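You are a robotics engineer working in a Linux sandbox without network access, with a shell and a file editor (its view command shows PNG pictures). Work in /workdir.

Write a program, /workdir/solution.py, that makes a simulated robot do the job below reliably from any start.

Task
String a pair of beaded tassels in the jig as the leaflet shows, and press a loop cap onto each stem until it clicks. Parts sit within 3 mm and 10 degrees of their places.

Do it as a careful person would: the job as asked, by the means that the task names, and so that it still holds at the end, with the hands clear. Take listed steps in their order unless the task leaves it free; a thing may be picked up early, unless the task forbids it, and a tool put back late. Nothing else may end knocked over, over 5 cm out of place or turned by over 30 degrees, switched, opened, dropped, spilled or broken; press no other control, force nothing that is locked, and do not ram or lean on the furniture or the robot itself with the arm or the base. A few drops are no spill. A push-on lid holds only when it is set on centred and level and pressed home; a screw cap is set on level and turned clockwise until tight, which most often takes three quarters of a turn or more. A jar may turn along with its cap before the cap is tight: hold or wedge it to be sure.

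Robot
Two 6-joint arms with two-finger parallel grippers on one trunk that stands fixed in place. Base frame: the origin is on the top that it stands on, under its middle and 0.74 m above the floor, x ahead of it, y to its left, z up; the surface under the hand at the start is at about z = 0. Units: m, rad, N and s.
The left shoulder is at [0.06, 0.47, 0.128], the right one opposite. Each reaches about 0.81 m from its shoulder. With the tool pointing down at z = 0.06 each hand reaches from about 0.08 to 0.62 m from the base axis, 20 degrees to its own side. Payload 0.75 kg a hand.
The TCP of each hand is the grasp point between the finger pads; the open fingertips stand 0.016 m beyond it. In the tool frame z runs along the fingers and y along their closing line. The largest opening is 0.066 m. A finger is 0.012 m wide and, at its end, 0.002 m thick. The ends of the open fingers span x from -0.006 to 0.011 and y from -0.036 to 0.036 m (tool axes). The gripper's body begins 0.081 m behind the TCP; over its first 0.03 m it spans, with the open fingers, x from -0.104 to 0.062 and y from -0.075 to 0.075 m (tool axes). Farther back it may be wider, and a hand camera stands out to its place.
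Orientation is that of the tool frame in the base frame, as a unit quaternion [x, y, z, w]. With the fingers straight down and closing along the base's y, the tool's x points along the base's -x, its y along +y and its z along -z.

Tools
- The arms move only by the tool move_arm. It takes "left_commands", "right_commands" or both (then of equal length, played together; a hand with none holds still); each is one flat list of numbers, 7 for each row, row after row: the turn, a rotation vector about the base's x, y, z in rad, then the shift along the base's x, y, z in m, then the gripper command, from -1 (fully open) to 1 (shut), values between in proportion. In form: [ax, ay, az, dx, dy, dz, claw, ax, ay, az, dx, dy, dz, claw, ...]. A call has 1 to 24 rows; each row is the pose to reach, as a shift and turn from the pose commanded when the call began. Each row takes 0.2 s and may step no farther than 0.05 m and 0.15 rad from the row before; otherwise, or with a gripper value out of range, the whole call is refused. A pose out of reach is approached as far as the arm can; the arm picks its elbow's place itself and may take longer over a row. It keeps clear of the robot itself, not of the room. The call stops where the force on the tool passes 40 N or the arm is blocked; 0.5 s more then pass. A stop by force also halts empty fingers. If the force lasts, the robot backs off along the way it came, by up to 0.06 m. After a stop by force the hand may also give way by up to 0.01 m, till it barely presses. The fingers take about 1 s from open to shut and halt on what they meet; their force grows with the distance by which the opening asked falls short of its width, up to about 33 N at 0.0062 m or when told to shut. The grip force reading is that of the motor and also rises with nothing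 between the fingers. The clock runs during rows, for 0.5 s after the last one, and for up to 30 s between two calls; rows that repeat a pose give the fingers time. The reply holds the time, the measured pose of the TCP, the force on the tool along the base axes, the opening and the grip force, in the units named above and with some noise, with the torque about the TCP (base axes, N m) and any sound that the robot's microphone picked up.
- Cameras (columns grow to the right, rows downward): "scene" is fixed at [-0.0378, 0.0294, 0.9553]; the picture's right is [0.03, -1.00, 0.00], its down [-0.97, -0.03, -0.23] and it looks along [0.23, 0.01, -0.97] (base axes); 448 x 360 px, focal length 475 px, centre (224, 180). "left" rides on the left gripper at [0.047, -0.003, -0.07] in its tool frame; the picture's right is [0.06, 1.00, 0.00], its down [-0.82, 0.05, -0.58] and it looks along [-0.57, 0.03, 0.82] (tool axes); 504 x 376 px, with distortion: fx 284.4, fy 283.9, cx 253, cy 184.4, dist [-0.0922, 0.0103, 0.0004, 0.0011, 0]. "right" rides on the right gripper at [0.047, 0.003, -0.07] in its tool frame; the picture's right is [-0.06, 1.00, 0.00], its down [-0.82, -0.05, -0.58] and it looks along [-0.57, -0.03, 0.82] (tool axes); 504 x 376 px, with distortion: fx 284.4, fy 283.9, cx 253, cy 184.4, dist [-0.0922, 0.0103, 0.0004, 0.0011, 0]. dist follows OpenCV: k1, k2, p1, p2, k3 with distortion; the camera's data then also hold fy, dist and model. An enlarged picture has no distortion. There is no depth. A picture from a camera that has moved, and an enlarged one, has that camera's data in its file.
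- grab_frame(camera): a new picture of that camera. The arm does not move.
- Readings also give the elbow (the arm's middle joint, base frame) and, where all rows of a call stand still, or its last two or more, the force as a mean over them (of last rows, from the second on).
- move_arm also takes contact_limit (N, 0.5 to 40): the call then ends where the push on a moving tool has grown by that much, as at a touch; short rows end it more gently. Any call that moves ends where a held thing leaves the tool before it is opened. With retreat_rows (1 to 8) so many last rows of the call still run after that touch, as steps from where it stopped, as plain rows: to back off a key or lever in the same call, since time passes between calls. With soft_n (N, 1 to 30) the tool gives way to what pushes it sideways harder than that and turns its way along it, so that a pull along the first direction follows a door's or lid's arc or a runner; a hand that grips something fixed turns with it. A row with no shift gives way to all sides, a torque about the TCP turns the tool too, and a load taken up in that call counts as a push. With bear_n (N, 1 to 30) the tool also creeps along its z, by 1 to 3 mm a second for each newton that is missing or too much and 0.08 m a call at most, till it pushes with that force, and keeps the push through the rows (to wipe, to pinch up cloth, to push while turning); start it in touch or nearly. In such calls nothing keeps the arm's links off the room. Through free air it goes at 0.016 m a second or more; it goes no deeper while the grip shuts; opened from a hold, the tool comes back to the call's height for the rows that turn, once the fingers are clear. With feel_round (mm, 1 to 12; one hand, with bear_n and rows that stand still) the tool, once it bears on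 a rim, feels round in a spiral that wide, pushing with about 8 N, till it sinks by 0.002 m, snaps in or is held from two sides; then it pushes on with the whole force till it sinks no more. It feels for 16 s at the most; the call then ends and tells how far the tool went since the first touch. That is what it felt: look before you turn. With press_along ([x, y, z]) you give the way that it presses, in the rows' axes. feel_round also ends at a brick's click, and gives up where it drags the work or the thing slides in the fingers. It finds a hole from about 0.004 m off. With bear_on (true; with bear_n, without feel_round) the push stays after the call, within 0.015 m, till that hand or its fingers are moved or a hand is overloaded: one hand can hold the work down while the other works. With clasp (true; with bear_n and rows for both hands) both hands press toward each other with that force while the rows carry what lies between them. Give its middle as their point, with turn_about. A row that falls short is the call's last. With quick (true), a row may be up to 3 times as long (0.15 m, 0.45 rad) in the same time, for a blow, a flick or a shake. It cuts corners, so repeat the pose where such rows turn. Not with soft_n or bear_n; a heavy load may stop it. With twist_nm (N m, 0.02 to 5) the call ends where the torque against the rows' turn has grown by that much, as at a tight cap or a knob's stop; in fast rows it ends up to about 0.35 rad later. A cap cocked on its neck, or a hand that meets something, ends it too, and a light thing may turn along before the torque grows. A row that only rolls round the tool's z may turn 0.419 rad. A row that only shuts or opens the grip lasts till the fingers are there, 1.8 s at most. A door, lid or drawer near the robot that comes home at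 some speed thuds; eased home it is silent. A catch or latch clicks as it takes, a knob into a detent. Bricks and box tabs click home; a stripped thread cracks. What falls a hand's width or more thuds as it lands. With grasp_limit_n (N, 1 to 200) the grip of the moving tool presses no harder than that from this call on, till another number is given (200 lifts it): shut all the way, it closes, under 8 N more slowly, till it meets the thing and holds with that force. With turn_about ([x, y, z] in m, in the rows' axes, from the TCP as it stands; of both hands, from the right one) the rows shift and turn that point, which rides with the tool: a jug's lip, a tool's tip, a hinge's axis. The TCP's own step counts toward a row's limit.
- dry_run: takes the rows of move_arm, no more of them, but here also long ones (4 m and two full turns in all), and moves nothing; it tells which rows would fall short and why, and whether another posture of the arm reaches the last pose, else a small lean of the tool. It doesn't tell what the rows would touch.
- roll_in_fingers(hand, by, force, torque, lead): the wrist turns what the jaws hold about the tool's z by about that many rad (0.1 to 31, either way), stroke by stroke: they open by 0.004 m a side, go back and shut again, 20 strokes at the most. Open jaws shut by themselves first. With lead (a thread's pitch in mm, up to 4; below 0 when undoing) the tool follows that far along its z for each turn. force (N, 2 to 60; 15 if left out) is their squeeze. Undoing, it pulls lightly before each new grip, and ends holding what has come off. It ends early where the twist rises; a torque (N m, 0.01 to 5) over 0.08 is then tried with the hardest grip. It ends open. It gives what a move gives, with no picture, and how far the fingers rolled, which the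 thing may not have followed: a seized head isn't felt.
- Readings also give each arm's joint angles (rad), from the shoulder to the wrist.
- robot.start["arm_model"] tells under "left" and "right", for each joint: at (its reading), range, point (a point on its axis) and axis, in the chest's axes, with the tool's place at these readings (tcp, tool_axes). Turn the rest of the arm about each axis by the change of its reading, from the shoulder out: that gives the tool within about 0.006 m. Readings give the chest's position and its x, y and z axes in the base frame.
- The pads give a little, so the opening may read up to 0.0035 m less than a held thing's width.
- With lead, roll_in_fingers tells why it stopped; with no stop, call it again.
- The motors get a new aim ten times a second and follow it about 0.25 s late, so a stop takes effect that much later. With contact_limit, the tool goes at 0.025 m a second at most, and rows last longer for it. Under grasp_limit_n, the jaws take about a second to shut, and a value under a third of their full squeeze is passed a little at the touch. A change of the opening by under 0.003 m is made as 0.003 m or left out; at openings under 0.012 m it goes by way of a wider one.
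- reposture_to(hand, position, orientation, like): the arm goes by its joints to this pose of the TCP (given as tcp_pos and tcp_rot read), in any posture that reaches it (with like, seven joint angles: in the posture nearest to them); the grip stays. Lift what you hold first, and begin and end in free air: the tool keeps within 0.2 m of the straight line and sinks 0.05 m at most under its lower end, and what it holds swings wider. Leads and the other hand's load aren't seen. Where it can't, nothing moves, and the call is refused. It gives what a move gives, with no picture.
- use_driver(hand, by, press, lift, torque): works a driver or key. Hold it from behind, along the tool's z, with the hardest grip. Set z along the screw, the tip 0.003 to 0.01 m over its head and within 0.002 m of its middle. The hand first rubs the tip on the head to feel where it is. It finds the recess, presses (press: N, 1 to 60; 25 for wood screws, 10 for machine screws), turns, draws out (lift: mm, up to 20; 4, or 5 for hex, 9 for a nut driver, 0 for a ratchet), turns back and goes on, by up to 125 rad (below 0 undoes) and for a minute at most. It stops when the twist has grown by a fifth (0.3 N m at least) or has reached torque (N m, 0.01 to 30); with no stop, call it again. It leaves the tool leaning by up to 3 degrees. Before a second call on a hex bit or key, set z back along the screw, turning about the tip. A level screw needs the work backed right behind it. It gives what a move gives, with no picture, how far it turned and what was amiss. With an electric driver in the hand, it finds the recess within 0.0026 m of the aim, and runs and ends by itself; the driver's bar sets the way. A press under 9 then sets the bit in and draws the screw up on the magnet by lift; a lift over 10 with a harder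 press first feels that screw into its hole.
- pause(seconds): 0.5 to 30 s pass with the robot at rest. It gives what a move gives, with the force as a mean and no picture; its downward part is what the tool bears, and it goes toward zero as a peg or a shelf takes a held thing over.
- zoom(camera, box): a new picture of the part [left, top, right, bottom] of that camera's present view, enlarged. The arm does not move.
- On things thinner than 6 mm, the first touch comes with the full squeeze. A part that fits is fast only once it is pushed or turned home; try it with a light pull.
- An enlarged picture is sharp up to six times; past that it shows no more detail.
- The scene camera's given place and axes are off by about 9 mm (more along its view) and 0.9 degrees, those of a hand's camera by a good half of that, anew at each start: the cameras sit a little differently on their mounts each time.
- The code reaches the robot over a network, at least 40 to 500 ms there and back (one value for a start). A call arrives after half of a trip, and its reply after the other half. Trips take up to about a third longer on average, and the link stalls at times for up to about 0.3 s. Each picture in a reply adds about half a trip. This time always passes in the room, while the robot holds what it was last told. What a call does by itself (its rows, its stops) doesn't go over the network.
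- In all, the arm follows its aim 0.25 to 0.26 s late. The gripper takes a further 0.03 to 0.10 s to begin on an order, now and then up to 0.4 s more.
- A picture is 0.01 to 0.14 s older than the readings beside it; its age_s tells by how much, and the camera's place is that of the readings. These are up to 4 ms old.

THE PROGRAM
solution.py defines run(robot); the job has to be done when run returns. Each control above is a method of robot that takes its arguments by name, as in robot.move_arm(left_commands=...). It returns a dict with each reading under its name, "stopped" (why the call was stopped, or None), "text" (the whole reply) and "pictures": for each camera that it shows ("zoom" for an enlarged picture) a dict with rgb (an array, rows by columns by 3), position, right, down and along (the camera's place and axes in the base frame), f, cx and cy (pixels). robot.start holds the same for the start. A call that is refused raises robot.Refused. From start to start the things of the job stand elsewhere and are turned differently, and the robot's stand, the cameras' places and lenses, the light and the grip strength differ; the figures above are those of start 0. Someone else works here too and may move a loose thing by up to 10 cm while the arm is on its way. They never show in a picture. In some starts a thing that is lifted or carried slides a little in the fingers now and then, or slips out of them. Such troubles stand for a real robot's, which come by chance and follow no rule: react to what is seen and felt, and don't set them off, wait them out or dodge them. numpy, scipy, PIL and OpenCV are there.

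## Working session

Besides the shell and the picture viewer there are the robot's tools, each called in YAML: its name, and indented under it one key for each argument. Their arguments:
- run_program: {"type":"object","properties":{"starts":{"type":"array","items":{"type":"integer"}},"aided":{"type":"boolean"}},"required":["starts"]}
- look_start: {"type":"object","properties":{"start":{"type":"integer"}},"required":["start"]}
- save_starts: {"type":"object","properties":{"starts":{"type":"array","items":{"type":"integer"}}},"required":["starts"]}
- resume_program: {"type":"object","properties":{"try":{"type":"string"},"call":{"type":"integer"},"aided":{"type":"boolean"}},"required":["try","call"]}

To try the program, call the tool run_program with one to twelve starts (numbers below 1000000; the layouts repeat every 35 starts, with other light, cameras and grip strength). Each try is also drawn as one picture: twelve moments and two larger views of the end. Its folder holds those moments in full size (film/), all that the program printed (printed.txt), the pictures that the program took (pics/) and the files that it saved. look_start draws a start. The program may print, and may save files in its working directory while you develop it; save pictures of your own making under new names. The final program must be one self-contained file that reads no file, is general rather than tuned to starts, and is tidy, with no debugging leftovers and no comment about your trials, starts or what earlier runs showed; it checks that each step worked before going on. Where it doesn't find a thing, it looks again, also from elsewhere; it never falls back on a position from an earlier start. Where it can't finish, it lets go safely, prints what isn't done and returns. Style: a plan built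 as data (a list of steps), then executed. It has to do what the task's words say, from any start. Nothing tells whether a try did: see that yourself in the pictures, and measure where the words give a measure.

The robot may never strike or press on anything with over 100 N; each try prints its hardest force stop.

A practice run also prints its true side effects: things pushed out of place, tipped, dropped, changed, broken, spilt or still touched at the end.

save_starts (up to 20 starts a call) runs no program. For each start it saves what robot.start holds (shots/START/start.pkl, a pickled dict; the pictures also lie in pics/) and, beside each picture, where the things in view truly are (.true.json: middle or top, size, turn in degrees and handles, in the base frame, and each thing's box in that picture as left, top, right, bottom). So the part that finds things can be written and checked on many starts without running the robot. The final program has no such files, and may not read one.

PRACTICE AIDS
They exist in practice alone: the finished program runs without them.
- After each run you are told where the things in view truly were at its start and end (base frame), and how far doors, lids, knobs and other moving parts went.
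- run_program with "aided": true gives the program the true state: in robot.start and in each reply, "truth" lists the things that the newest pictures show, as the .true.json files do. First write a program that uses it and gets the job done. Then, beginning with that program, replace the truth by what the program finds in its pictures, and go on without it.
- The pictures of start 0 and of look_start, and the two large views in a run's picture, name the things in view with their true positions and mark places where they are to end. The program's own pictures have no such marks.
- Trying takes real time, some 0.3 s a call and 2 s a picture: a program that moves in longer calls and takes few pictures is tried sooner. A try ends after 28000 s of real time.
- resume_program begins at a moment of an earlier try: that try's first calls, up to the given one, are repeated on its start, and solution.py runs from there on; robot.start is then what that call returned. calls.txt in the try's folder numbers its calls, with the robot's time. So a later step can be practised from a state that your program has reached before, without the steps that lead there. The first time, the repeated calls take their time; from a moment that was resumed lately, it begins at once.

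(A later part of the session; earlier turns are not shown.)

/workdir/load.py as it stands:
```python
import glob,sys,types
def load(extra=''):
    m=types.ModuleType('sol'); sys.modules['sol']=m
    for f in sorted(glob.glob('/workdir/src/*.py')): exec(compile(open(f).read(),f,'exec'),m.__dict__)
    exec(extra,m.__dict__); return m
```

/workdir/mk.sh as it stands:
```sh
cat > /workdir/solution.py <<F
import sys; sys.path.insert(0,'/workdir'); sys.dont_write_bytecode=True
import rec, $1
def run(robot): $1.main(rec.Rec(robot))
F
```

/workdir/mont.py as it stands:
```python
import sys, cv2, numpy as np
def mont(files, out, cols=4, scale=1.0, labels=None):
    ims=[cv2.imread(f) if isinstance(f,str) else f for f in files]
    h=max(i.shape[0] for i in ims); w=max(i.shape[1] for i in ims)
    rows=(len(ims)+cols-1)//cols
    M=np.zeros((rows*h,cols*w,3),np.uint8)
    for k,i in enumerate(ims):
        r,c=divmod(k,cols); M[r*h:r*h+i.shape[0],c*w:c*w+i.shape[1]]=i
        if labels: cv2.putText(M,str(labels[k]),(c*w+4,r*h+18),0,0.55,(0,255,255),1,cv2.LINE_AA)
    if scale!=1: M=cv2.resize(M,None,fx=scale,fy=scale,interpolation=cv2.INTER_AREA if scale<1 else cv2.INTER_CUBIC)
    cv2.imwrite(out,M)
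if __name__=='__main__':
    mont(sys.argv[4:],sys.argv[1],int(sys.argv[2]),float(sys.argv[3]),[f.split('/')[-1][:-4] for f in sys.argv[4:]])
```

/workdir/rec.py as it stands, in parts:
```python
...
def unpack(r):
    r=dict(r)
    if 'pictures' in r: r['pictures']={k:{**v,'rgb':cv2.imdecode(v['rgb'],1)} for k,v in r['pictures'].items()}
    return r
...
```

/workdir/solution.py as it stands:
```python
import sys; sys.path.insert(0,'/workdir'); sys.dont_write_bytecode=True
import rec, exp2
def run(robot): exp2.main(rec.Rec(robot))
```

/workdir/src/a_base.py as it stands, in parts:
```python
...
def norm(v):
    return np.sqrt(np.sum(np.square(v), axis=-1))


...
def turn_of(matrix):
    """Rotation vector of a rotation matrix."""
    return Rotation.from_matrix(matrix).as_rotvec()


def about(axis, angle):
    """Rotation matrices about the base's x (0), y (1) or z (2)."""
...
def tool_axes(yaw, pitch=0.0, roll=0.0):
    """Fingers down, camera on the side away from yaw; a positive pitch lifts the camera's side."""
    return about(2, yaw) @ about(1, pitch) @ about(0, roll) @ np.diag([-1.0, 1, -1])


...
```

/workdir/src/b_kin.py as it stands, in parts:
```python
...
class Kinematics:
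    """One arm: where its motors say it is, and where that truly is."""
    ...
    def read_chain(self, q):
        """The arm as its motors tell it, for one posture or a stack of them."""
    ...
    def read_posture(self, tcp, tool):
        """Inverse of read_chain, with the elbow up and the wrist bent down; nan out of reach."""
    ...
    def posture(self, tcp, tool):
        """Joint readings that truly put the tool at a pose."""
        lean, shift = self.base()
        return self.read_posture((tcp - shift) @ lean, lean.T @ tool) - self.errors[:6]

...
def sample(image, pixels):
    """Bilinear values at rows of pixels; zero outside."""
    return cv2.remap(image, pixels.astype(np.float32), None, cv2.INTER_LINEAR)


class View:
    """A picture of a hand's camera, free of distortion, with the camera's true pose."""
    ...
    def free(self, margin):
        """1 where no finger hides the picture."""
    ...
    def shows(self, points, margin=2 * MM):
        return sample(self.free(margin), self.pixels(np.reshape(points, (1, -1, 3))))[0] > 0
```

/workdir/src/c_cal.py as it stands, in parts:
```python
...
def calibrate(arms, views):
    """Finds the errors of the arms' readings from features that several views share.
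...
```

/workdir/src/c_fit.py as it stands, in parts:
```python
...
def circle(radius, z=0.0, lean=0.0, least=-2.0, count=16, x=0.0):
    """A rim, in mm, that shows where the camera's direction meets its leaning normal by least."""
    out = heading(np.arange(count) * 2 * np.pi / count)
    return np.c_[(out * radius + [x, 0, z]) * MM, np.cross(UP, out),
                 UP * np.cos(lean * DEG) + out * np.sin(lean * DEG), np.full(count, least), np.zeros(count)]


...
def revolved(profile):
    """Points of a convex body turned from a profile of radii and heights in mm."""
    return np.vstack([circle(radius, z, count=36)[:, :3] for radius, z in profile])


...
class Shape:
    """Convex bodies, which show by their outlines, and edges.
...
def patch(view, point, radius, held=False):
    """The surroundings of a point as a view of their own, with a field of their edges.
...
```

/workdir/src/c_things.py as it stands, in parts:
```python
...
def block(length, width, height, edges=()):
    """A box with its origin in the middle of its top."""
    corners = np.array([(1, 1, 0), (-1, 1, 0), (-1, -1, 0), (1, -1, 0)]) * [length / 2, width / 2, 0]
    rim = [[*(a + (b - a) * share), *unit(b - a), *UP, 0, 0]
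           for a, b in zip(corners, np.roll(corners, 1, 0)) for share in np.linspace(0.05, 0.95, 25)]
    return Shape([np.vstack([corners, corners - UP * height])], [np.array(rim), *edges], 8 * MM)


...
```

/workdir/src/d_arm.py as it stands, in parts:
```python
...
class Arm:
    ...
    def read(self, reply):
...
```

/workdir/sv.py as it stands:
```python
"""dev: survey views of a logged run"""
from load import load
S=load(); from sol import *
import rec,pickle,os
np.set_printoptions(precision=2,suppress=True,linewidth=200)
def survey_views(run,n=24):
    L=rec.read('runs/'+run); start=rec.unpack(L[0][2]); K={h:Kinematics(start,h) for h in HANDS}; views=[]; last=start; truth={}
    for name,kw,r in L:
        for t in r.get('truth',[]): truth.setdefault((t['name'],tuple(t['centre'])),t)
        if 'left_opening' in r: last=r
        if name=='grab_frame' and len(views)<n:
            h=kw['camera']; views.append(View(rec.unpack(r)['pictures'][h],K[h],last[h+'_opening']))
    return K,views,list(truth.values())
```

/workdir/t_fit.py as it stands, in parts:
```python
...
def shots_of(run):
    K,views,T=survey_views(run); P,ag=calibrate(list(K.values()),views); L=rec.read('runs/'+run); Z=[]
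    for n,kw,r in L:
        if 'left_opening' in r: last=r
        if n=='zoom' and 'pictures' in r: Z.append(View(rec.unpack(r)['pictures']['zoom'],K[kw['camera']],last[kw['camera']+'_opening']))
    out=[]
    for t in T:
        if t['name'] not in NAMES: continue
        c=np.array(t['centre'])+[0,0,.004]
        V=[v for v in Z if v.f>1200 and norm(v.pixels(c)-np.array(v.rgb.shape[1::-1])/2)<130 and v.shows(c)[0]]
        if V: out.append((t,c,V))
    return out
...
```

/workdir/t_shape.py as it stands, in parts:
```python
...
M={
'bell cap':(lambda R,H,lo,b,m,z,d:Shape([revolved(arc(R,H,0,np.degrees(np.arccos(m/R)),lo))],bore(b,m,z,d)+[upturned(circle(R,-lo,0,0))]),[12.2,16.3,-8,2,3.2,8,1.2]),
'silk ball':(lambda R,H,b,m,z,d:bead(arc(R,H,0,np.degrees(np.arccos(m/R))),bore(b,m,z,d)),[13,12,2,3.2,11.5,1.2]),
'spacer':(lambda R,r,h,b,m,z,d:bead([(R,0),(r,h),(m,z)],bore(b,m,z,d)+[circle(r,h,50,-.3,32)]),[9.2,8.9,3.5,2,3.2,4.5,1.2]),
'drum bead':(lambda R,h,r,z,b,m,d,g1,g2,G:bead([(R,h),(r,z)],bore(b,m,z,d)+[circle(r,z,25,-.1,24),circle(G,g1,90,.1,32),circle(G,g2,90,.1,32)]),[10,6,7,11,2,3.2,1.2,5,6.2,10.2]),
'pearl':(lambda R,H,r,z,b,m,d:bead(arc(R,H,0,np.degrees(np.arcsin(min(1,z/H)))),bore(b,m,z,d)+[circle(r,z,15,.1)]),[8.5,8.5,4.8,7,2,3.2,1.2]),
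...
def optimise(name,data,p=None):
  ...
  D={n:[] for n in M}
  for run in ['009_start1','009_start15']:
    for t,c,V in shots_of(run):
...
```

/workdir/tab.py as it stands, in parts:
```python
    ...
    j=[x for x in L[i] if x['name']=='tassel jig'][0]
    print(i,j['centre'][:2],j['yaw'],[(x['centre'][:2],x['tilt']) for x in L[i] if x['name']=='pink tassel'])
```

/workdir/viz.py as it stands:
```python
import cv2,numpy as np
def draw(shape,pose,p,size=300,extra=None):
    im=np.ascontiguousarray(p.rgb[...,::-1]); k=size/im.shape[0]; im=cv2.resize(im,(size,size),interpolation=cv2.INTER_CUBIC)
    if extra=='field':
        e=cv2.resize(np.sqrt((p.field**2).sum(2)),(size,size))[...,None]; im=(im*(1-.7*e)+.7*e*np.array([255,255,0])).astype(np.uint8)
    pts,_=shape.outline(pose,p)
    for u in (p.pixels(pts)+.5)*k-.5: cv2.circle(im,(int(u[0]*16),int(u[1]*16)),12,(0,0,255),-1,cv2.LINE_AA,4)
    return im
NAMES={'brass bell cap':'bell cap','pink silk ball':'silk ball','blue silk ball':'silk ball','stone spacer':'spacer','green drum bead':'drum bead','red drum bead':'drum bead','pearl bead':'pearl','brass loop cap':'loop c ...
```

View /workdir/tmp/m.png

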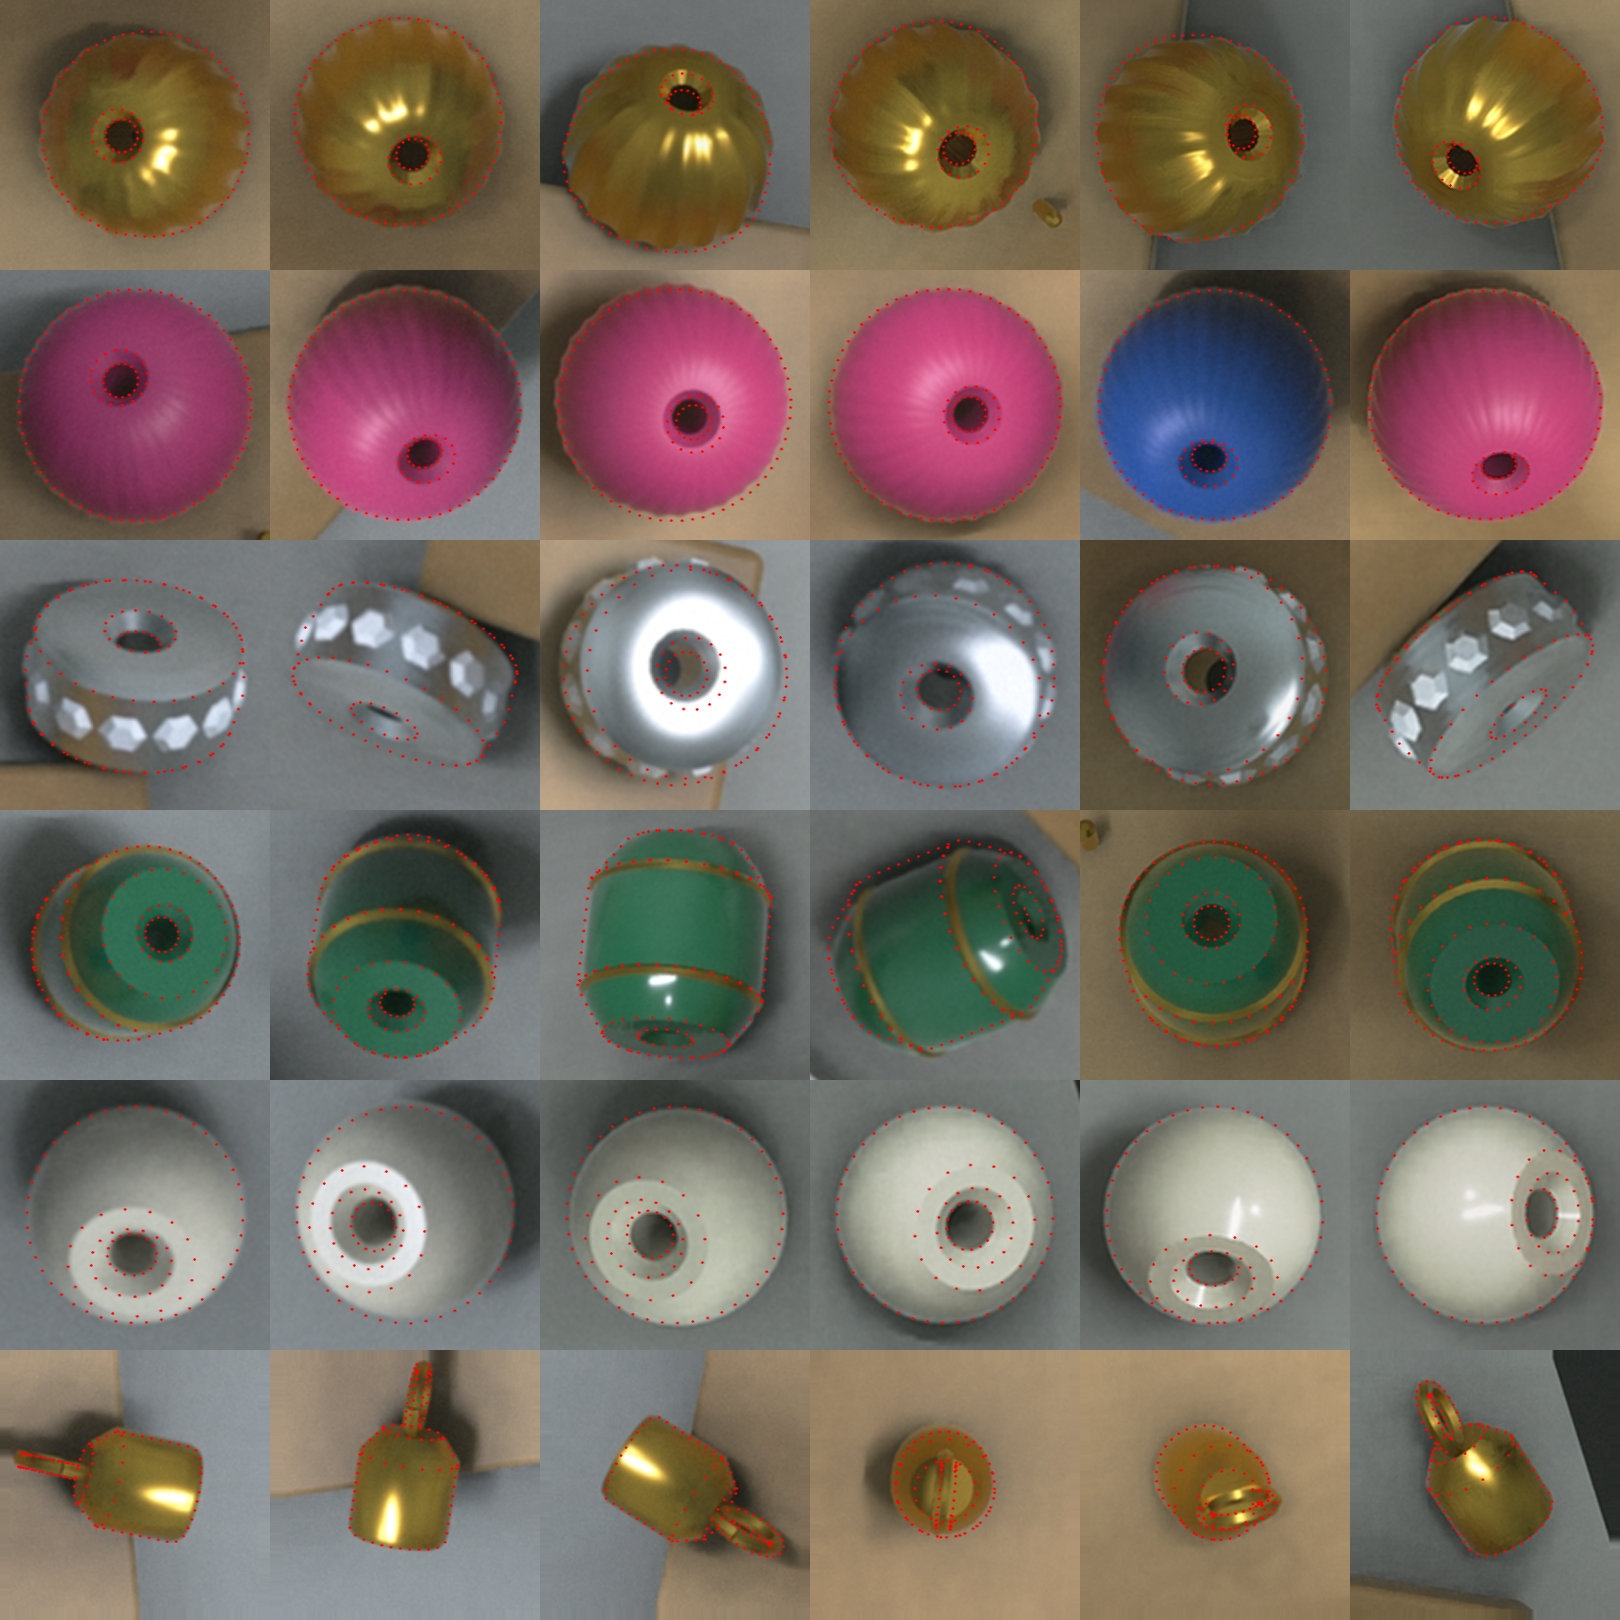

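```bash
cd /workdir; cat > src/c_scene.py <<'E'


# ---------------------------------------------------------------- the table from above

class Plan:
    """What several views agree on at one height, as a picture from above with the table made grey."""

    def __init__(self, views, z, pitch):
        self.z, self.pitch, self.corner = z, pitch, np.array([-0.06, -0.56])
        self.size = int(0.64 / pitch), int(1.12 / pitch)
        ground = self.points(np.indices(self.size).transpose(1, 2, 0))
        layers = np.full((len(views), *self.size, 3), 255, np.uint8)
        for layer, view in zip(layers, views):
            pixels = view.pixels(ground)
            shown = (sample(view.free(3 * MM), pixels) > 0) & (norm(ground - view.position) < 0.45)
            colours = sample(view.rgb, pixels)[shown].astype(np.float32)
            if len(colours) > 100:
                layer[shown] = np.minimum(colours * 120 / table_colour(colours[::7]), 254)
        count = (layers[..., 0] < 255).sum(0)
        layers.sort(axis=0)
        middle = np.take_along_axis(layers, (count // 2)[None, ..., None] % len(views), 0)[0]
        self.seen = count > 0
        self.rgb = np.where(self.seen[..., None], middle, 120).astype(np.uint8)
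        self.light, self.red, self.yellow = np.moveaxis(tints(self.rgb), -1, 0)

    def points(self, cells):
        flat = self.corner + np.asarray(cells) * self.pitch
        return np.concatenate([flat, np.full_like(flat[..., :1], self.z)], -1)

    def cells(self, points):
        return (points[..., :2] - self.corner) / self.pitch


def tints(rgb):
    """Lightness, red over green and green over blue, as logarithms."""
    r, g, b = np.moveaxis(np.log(rgb + np.float32(4)), -1, 0)
    return np.stack([(r + g + b) / 3 - np.log(124), r - g, g - b], -1)


def table_colour(colours):
    tint = norm(tints(colours)[:, 1:])
    return np.median(colours[tint <= np.percentile(tint, 40)], axis=0) + 1
E
cat > t_col.py <<'E'
from sv import *
import time,collections
C=collections.defaultdict(list)
for run in ['009_start1','009_start15','008_start22','008_start3']:
    K,views,T=survey_views(run); P,ag=calibrate(list(K.values()),views); t0=time.time()
    p=Plan(views,.014,1.5*MM); print(time.time()-t0); t=np.dstack([p.light,p.red,p.yellow])
    pickle.dump((K,views,T,P),open(f'tmp/{run}.pkl','wb'))
    def at(c,r): 
        i,j=p.cells(np.array(c)).round().astype(int); k=int(r/p.pitch); return np.median(t[i-k:i+k+1,j-k:j+k+1].reshape(-1,3),0)
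    off=[.004,0,0] if 'start1'==run[4:] else [0,0,0]
    for x in T:
        C[x['name']].append(at(np.add(x['centre'],off),.004 if x['size'][0]<.1 else .02))
        if x['name']=='pink tassel': C['wood']+=[at(np.add(x['centre'],[-d,-np.sign(x['centre'][1])*.03,0]),.005) for d in (.03,.08)]
    C['cloth'].append(at([.38,-.46,0],.01)); C['base'].append(at([.07,.39,0],.01))
for k,v in C.items(): print(k,len(v),np.min(v,0),np.median(v,0),np.max(v,0))
E
python3 t_col.py
cat > t_big.py <<'E'
from t_fit import *
import t_shape
from t_shape import optimise,M
def tassel(R0,R1,z1,R2,z2,R3,z3,R4,z4,s,top):
    return Shape([revolved([(R0,0),(R1,z1)]),revolved([(R2,z2),(R3,z3),(R4,z4)]),revolved([(s,z4+12),(s,top-1),(s*.5,top)])],[circle(R4,z4,20,0)],2*MM)
M['tassel']=(tassel,[13,10,34,9,40,10.5,48,9,56,1.5,164])
M['jig']=(lambda L,W,x,r,R:block(L*MM,W*MM,.042,[circle(q,0,0,0,24,s*x) for s in(-1,1) for q in (r,R)]),[170,70,47,14,17])
M['board']=(lambda L,W:block(L*MM,W*MM,.008),[164,164])
D={'tassel':[],'jig':[],'board':[]}
for run in ['009_start1','009_start15']:
    K,views,T=survey_views(run); P,ag=calibrate(list(K.values()),views); L=rec.read('runs/'+run); Z=[]
    for n,kw,r in L:
        if 'left_opening' in r: last=r
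        if n=='zoom' and 'pictures' in r: Z.append(View(rec.unpack(r)['pictures']['zoom'],K[kw['camera']],last[kw['camera']+'_opening']))
    off=np.array([.005,0,.001]) if run=='009_start1' else np.array([0,-.002,.002])
    for t in T:
        c=t['centre']+off
        def go(name,pos,yaw,VV,mid,rad):
            V=[v for v in VV if v.shows(mid)[0] and norm(v.pixels(mid)-np.array(v.rgb.shape[1::-1])/2)<150][:5]
            Ps=[patch(v,mid,rad) for v in V]; sh=M[name][0](*M[name][1])
            f=fit(sh,Pose(pos,about(2,yaw*DEG)),Ps,(3,2,2,1.5,1,.7,.5,.4),(4*MM,2*DEG)); print(name,len(V),(f.position-pos)*1e3,turn_of(f.axes)/DEG,f.score); D[name].append((f,Ps))
        if 'jig' in t['name']: go('jig',c+UP*.021,t['yaw'],[v for v in Z if v.f<1000],c,.11)
        if 'pink tassel' in t['name']:
            go('tassel',c-UP*.082,0,[v for v in Z if v.f<1000],c,.09)
            b=c+[-.056,-.056*np.sign(c[1]),-.082]; go('board',b,0,views,b,.13)
ims=[]
for n in D:
    sh,d=optimise(n,D[n]); sh,d=(sh,d)
    V=[(f,p) for f,Ps in d for p in Ps]
    for k in np.linspace(0,len(V)-1,3 if n!='tassel' else 6).astype(int): ims.append(draw(sh,*V[k],600))
mont(ims,'tmp/m.png',3,.85)
E
python3 t_big.py
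```

```text
0.8241815567016602
jig 4 [ 0.94 -0.7  -2.03] [-0.26  0.06 55.89] 0.49253966889372647
tassel 1 [-1.34 -1.17  8.42] [-0.64  1.03  0.25] 0.4286937823394099
board 5 [-0.73 -0.02 -0.03] [ 0.22 -0.15  0.34] 0.6024002652442768
tassel 4 [-0.26 -0.54  7.22] [ 0.09  0.26 -0.93] 0.4289626056083342
board 5 [-0.13 -0.22 -0.64] [-0.1  -0.1  -0.23] 0.6097239891771398
jig 3 [ 0.68  0.21 -1.26] [-0.02  0.54 37.9 ] 0.5489567331259747
tassel 0 [0. 0. 0.] [0. 0. 0.] 0.0
board 5 [-0.12  0.76 -0.07] [-0.03  0.11 -0.09] 0.6805186820393391
tassel 1 [-1.74 -1.47  7.76] [ 1.07 -1.49 -1.  ] 0.45931203060355535
board 5 [-0.19 -0.49 -1.64] [-0.22 -0.36 -0.4 ] 0.6400062444387294
tassel [ 14.   10.7  34.5   8.6  40.5  10.9  48.7   9.4  55.6   1.1 164.8] 0.464
jig [169.1  69.5  47.9  15.3  15.7] 0.567
board [163.9 164. ] 0.632Traceback (most recent call last):
  File "/workdir/t_col.py", line 12, in <module>
    C[x['name']].append(at(np.add(x['centre'],off),.004 if x['size'][0]<.1 else .02))
                                                           ~^^^^^^^^
KeyError: 'size'
```

View /workdir/tmp/m.png

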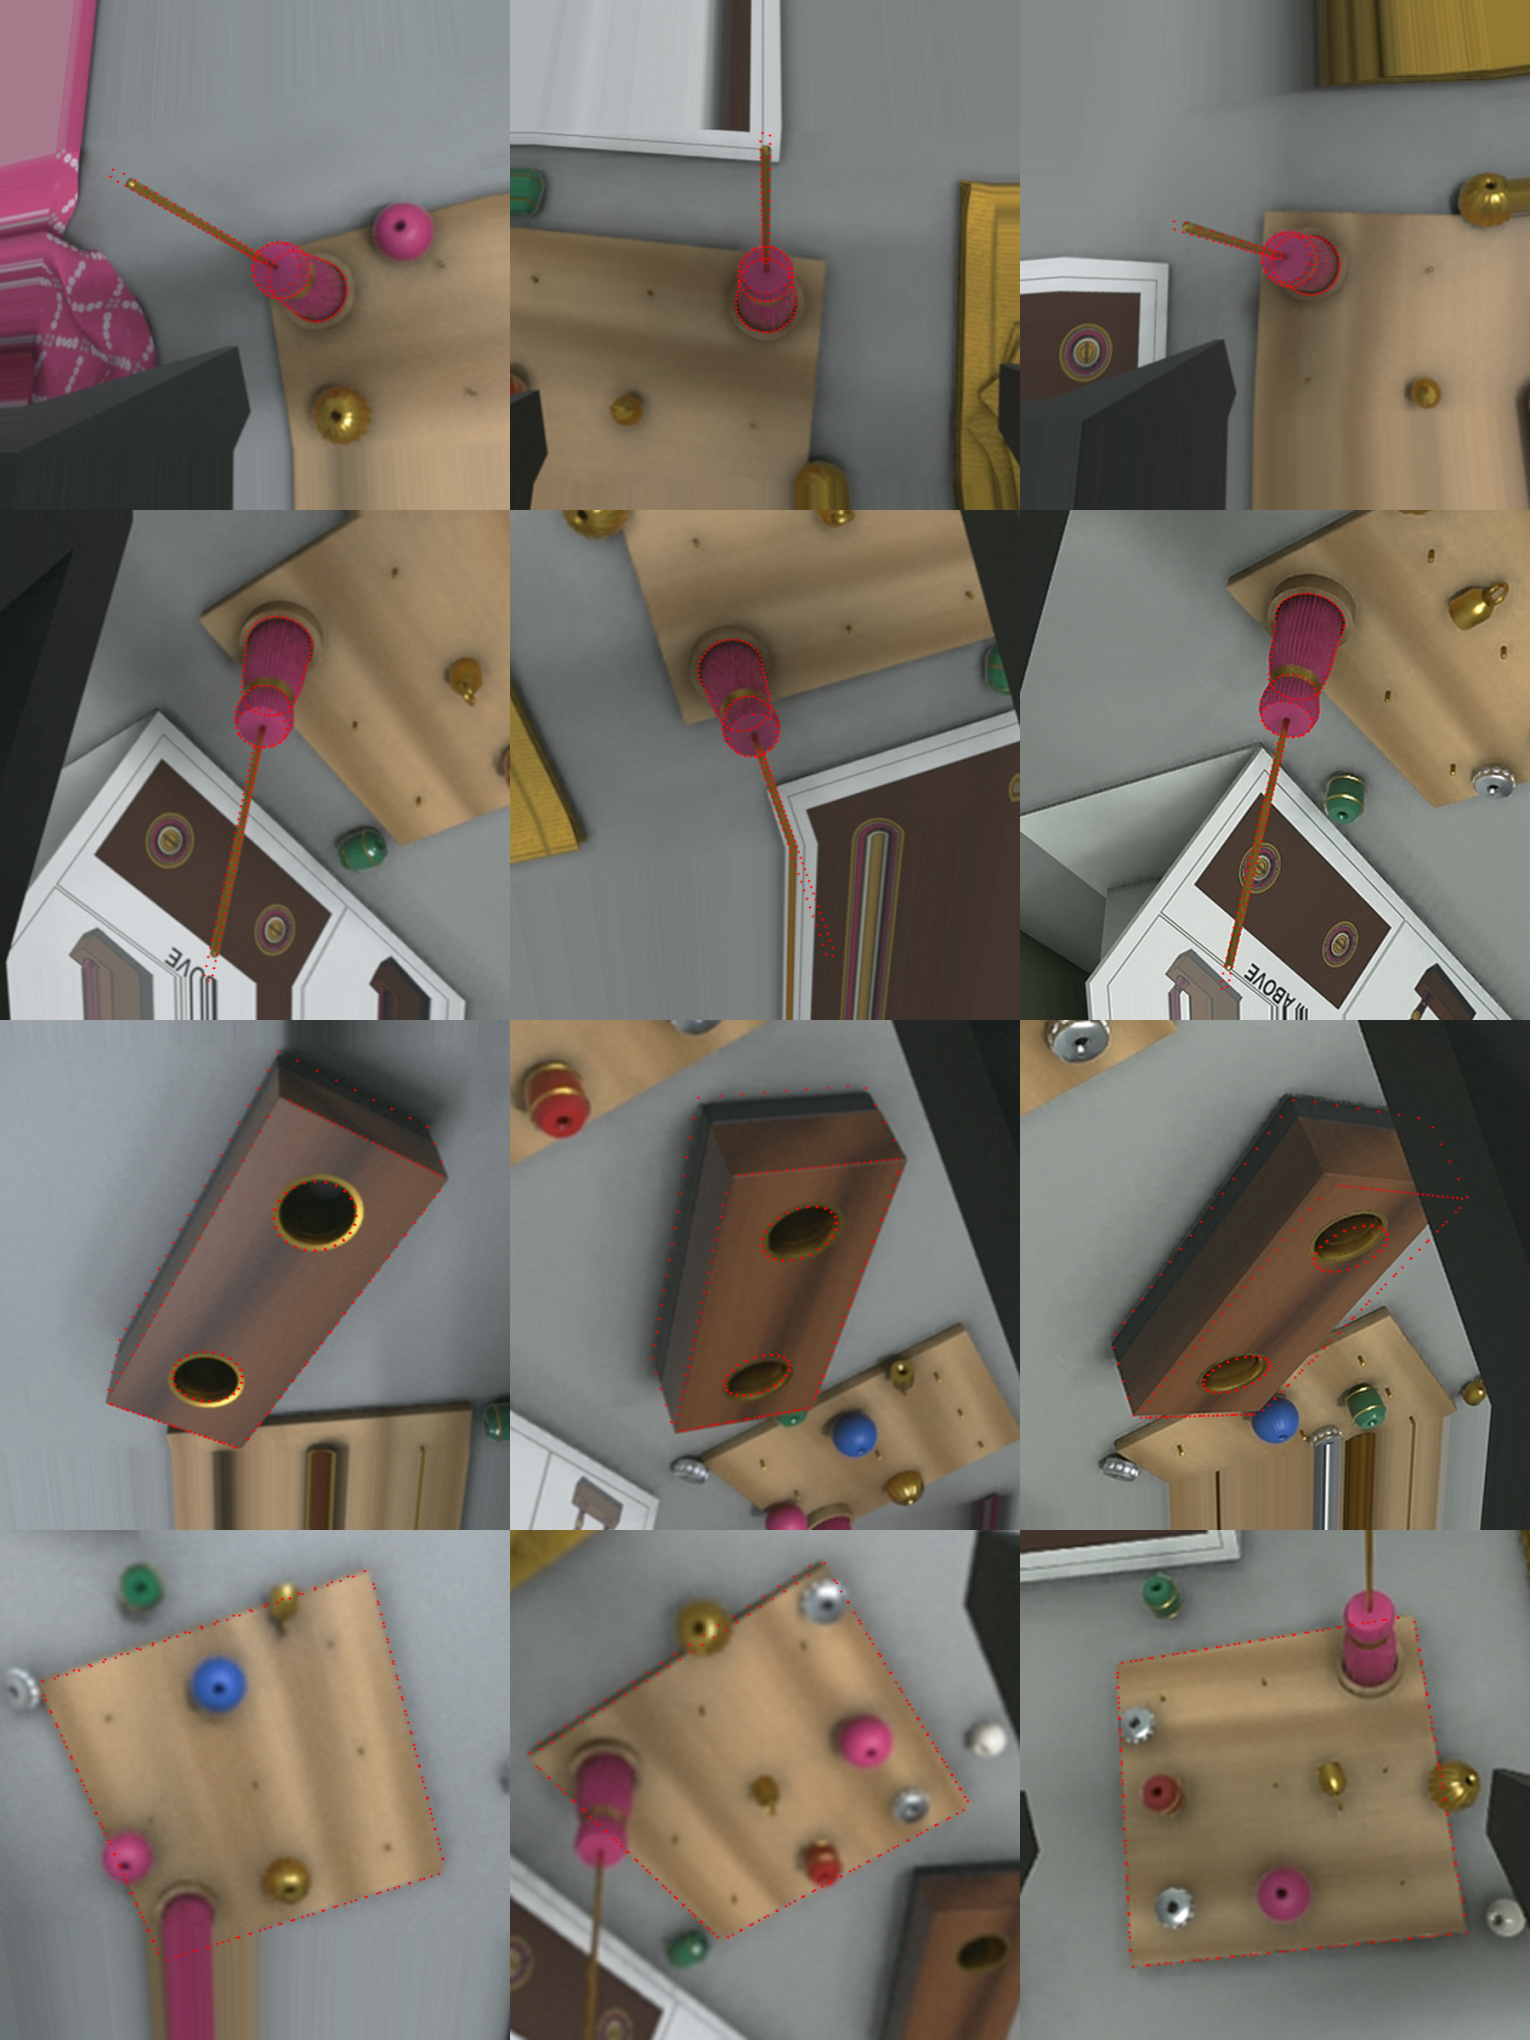

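```bash
cd /workdir; sed -i "s/.004 if x\['size'\]\[0\]<.1 else .02/.02 if 'jig' in x['name'] else .004/; s/print(time.time()-t0); //" t_col.py; python3 t_col.py
python3 - <<'E'
s=open('t_big.py').read()
s=s.replace("revolved([(R0,0),(R1,z1)])","revolved([(R0,8),(R1,z1)])").replace("[13,10,34,9,40,10.5,48,9,56,1.5,164]","[13,10.5,41,8.6,48,10.9,56,9.4,63,1.3,164]").replace("[170,70,47,14,17]","[170,70,50,14.4,17]")
s=s.replace("go('tassel',c-UP*.082,0,[v for v in Z if v.f<1000],c,.09)","go('tassel',c-UP*.082,0,[v for v in Z if v.f<1000],c,.09) if any(v.shows(c)[0] for v in Z if v.f<1000) else 0")
s=s.replace("go('jig',c+UP*.021,t['yaw'],[v for v in Z if v.f<1000],c,.11)","[go('jig',c+UP*.021,t['yaw'],[v for v in Z if v.f<1000 and v.kinematics is k],c,.11) for k in K.values()]")
s=s.replace("b=c+[-.056","0 and b==c+[-.056").replace("; go('board',b,0,views,b,.13)","").replace(",'board':[]","")
s=s.replace("(3,2,2,1.5,1,.7,.5,.4)","(1.5,1.5,1,1,.7,.5,.4)").replace("3 if n!='tassel' else 6","3").replace("mont(ims,'tmp/m.png',3,.85)","mont(ims,'tmp/m.png',3,.8)")
open('t_big.py','w').write(s)
E
python3 t_big.py
```

```text
tassel jig 4 [-0.6   0.25  0.13] [-0.59  0.28  0.21] [-0.45  0.32  0.25]
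pink tassel 8 [-0.87  0.76 -0.46] [-0.65  0.91 -0.41] [-0.58  0.97 -0.24]
wood 16 [-0.46  0.06  0.04] [-0.26  0.21  0.29] [0.03 0.23 0.31]
brass bell cap 8 [-0.59  0.18  0.73] [-0.51  0.19  0.76] [-0.41  0.22  0.81]
pink silk ball 8 [-0.56  0.81 -0.46] [-0.27  0.92 -0.45] [-0.2   0.94 -0.38]
green drum bead 8 [-0.87 -0.58  0.24] [-0.65 -0.51  0.27] [-0.56 -0.49  0.33]
stone spacer 16 [-0.46 -0.03 -0.03] [-0.17 -0.02 -0.01] [0.31 0.01 0.01]
pearl bead 8 [0.06 0.02 0.03] [0.15 0.04 0.05] [0.43 0.05 0.08]
brass loop cap 7 [-0.78  0.14  0.55] [-0.68  0.21  0.75] [-0.21  0.28  0.82]
blue silk ball 2 [-0.5  -0.41 -0.54] [-0.49 -0.41 -0.54] [-0.48 -0.41 -0.53]
red drum bead 1 [-0.68  0.73  0.3 ] [-0.68  0.73  0.3 ] [-0.68  0.73  0.3 ]
yellow t-shirt 1 [-0.22  0.25  0.83] [-0.22  0.25  0.83] [-0.22  0.25  0.83]
cloth 4 [-0.37  0.05  0.12] [-0.35  0.25  0.8 ] [-0.25  0.27  0.83]
base 4 [-1.   -0.05 -0.03] [-0.95 -0.04 -0.02] [-0.64 -0.02 -0.02]
jig 2 [ 1.14 -1.58 -2.83] [-0.27  0.09 55.94] 0.6862873045974744
jig 2 [ 1.27  0.48 -1.96] [-0.48  0.05 55.7 ] 0.6055830397059015
tassel 1 [-1.86 -1.72  2.98] [-0.13  0.43  0.44] 0.5499791392713342
tassel 4 [-0.22 -0.56 -0.88] [-0.06  0.23 -0.58] 0.535608245811723
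jig 2 [ 0.29  0.59 -0.48] [ 0.09  0.64 37.75] 0.7788223253223739
jig 1 [ 1.06  2.46 -4.73] [-0.23 -0.3  37.58] 0.600340154088402
tassel 1 [-1.94 -1.83  0.05] [ 0.05 -0.5   0.36] 0.5932618257411891
tassel [ 14.   11.5  41.1   8.8  48.2  11.3  55.4  10.   62.2   1.1 164.2] 0.654
jig [170.8  69.8  50.4  14.4  17.2] 0.685
```

View /workdir/tmp/m.png

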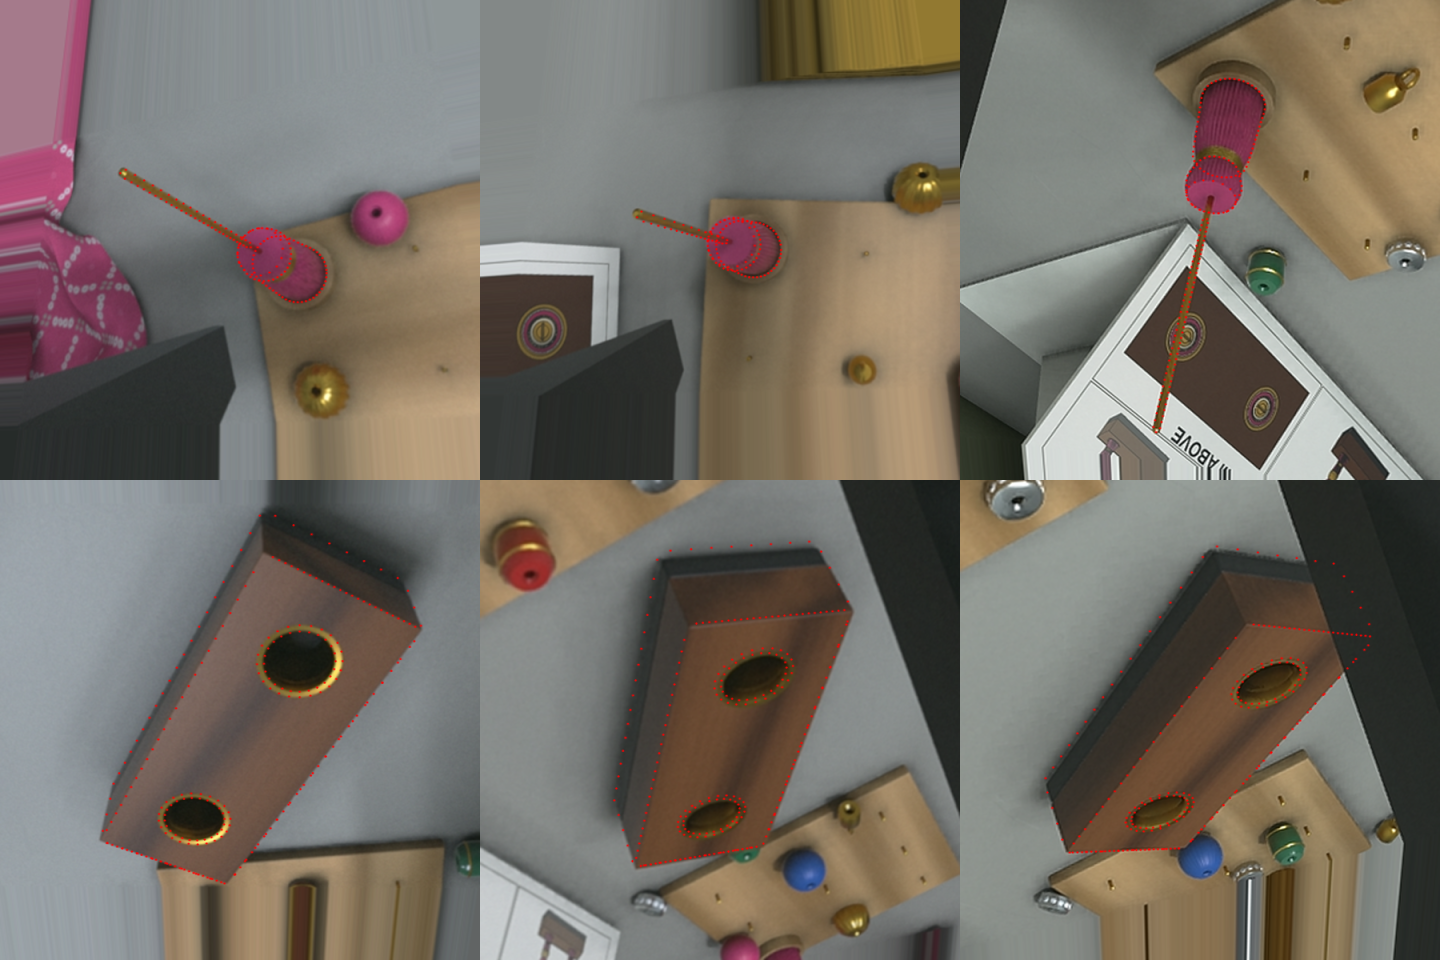

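```bash
cd /workdir; python3 - <<'E'
import rec,numpy as np
np.set_printoptions(precision=2,suppress=True,linewidth=200)
for run in ['009_start1','009_start15']:
    L=rec.read('runs/'+run); out=[]
    for i,(n,kw,r) in enumerate(L):
        if n=='move_arm' and i>30 and L[i+1][0]=='grab_frame':
            seq=[]
            for n2,k2,r2 in L[i+1:]:
                if n2=='move_arm': break
                if k2['camera']=='left': p=list(r2['pictures'].values())[0]; seq.append(np.r_[p['position'],p['along']]); age=p.get('age_s')
            if len(seq)>1: print((seq[0]-seq[-1])*1e3,age)
print(L[2][2].keys(), L[2][2]['pictures']['left'].keys() if 'pictures' in L[2][2] else '')
print([k for k in L[3][2]], L[3][2]['text'][:600]); print(L[1][2]['text'][:900])
E
cat > src/d_arm.py <<'E'


# ---------------------------------------------------------------- arm control

WIDEST = 66 * MM
FRICTION_BAND = np.array([0.012, 0.026, 0.026, 0.03, 0.018, 0.022])


class Arm:
    """Moves one arm by its joints and takes its camera's pictures."""

    def __init__(self, robot, hand):
        self.robot, self.hand = robot, hand
        self.side = 1 if hand == "left" else -1
        self.kinematics = Kinematics(robot.start, hand)
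        self.picture_size = np.array(robot.start["pictures"][hand]["rgb"].shape[1::-1])
        self.read(robot.start)
        self.aim, self.jaws = self.q.copy(), WIDEST

    def read(self, reply):
        tool = Rotation.from_quat(reply[f"{self.hand}_tcp_rot"]).as_matrix()
        self.q = self.kinematics.read_posture(np.array(reply[f"{self.hand}_tcp_pos"]), tool)
        self.opening = reply[f"{self.hand}_opening"]
        self.force = np.array(reply[f"{self.hand}_contact_force"])

    def pose(self):
        return Pose(*self.kinematics.chain(self.q)[:2])

    def paced(self, route, pace=1.0):
        """Joint angles, row by row, from the present aim through the route's postures."""
        posts = np.array([self.aim, *route])
        cost = [0.0]
        for a, b in zip(posts, posts[1:]):
            tcp, tool = self.kinematics.read_chain(np.linspace(a, b, 7))[:2]
            shift, twist = norm(np.diff(tcp, axis=0)), norm(turn_of(tool[1:] @ tool[:-1].transpose(0, 2, 1)))
            cost.append(cost[-1] + 1e-6 + max(shift.max() / 0.0076, twist.max() / 0.023, np.abs(b - a).max() / 0.22))
        count = int(np.ceil(cost[-1] / pace + 0.6))
        marks = cost[-1] * np.minimum(np.arange(1, count + 1) / (count - 0.6), 1)
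        return list(np.array([np.interp(marks, cost, joint) for joint in posts.T]).T)

    def commands(self, rows):
        start, chain = self.kinematics.read_chain(self.aim), self.kinematics.read_chain(np.array(rows))
        claw = np.full(len(rows), np.clip(1 - 2 * self.jaws / WIDEST, -1, 1))
        return np.c_[turn_of(chain.tool @ start.tool.T), chain.tcp - start.tcp, claw].ravel().tolist()

    def play(self, rows, **options):
        return play_together({self: rows}, **options)

    def move(self, route, pace=1.0, **options):
        return self.play(self.paced(route, pace), **options)

    def set_jaws(self, width, **options):
        self.jaws = width
        return self.play([self.aim], **options)

    def look(self, box=None):
        if box is None:
            picture = self.robot.grab_frame(camera=self.hand)["pictures"][self.hand]
        else:
            box = np.reshape(box, (2, 2))
            span = np.minimum(box[1] - box[0], self.picture_size)
            corner = np.clip(box[0], 0, self.picture_size - span)
            box = [int(v) for v in (*corner, *(corner + span))]
            picture = self.robot.zoom(camera=self.hand, box=box)["pictures"]["zoom"]
        return View(picture, self.kinematics, self.opening)


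def play_together(rows, **options):
    """Plays rows of joint angles on one arm or both; returns the last reply."""
    count = max(map(len, rows.values()))
    rows = {arm: list(own) + [own[-1]] * (count - len(own)) for arm, own in rows.items()}
    for first in range(0, count, 24):
        batch = {arm: own[first:first + 24] for arm, own in rows.items()}
        lists = {f"{arm.hand}_commands": arm.commands(own) for arm, own in batch.items()}
        reply = next(iter(rows)).robot.move_arm(**lists, **options)
        for arm, own in batch.items():
            arm.read(reply)
            arm.aim = arm.q.copy() if reply["stopped"] else np.array(own[-1])
        if reply["stopped"]:
            break
    return reply
E
cat > exp3.py <<'E'
from load import load
S=load(); from sol import *
SURVEY=[(0.23,0.14,0.24,70,35,5),(0.22,0.36,0.24,60,35,-25),(0.14,0.22,0.24,20,30,0),(0.14,0.16,0.22,-20,-15,-10),(0.33,0.18,0.24,-40,-5,-5),(0.22,0.25,0.22,-50,-35,0),(0.19,0.36,0.24,-60,5,0),(0.31,0.35,0.24,-80,25,10),(0.33,0.22,0.24,-100,30,20),(0.25,0.38,0.24,-130,35,0),(0.23,0.15,0.24,-170,35,10),(0.24,0.24,0.24,-190,30,0)]
def goto(A,ps):
    x,y,z,yaw,pitch,roll=ps
    play_together({a:a.paced([a.kinematics.posture(np.array([x,y*a.side,z]),tool_axes(yaw*DEG*a.side,pitch*DEG,roll*DEG*a.side))]) for a in A})
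def main(robot):
    A=[Arm(robot,h) for h in HANDS]
    goto(A,(0.25,0.22,0.26,0,0,0))
    for ps in SURVEY:
        goto(A,ps); [a.look() for a in A]
E
sh mk.sh exp3; python3 - <<'E'
from exp3 import *
import pickle
k=Kinematics(pickle.load(open('shots/0/start.pkl','rb')),'left'); np.set_printoptions(precision=2,suppress=True)
for x,y,z,yaw,p,r in SURVEY: print(k.posture(np.array([x,y,z]),tool_axes(yaw*DEG,p*DEG,r*DEG)))
E
```

```text
[ 0.1 -0.3  0.4  0.4 -0.2 -0.1] 0.11
[ 0.2  0.   1.3 -0.1  0.   0. ] 0.104
[-0.2  0.2 -0.3 -0.3  0.6 -0.1] 0.098
[ 0.2 -0.2  0.3  0.2 -0.2  0.2] 0.102
[-0.1  0.1 -0.3 -0.2  0.6  0. ] 0.123
[ 0.1 -0.3  0.3  0.5  0.2 -0.1] 0.035
[ 0.1  0.   0.1  0.1 -0.2 -0.1] 0.026
[ 0.   0.1  0.   0.   0.1 -0.1] 0.042
[ 0.1 -0.1  0.1  0.1  0.1  0.1] 0.056
[-0.1  0.1 -0.2 -0.2  0.4  0. ] 0.032
[ 0.79 -0.12  1.79  0.61  1.32  1.88]
[-0.16 -0.74  2.32  0.73  1.57  1.03]
[ 0.89 -0.27  1.91  0.5   1.67  1.25]
[ 1.4  -0.31  1.96 -0.15  1.22  1.06]
[0.78 0.06 1.46 0.08 1.52 0.08]
[ 0.99 -0.68  2.3  -0.09  0.91  0.15]
[ 0.73 -0.57  2.05 -0.03  1.74 -0.32]
[ 0.73 -0.16  1.78 -0.41  1.75 -0.73]
[ 1.06  0.07  1.57 -0.6   1.66 -0.79]
[ 0.99 -0.48  2.11 -0.59  1.69 -1.3 ]
[ 1.4  -0.16  1.84 -0.63  1.31 -1.5 ]
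[ 1.2  -0.43  2.05 -0.46  1.27 -2.03]Traceback (most recent call last):
  File "<stdin>", line 12, in <module>
KeyError: 'left'
```

```bash
cd /workdir; python3 - <<'E'
s=open('src/d_arm.py').read()
s=s.replace("""        marks = cost[-1] * np.minimum(np.arange(1, count + 1) / (count - 0.6), 1)""","""        marks = cost[-1] * np.minimum(np.arange(1, count + 1 + rest) / (count - 0.6), 1)""").replace("def paced(self, route, pace=1.0):","def paced(self, route, pace=1.0, rest=2):")
open('src/d_arm.py','w').write(s)
E
```

```text
(no output)
```

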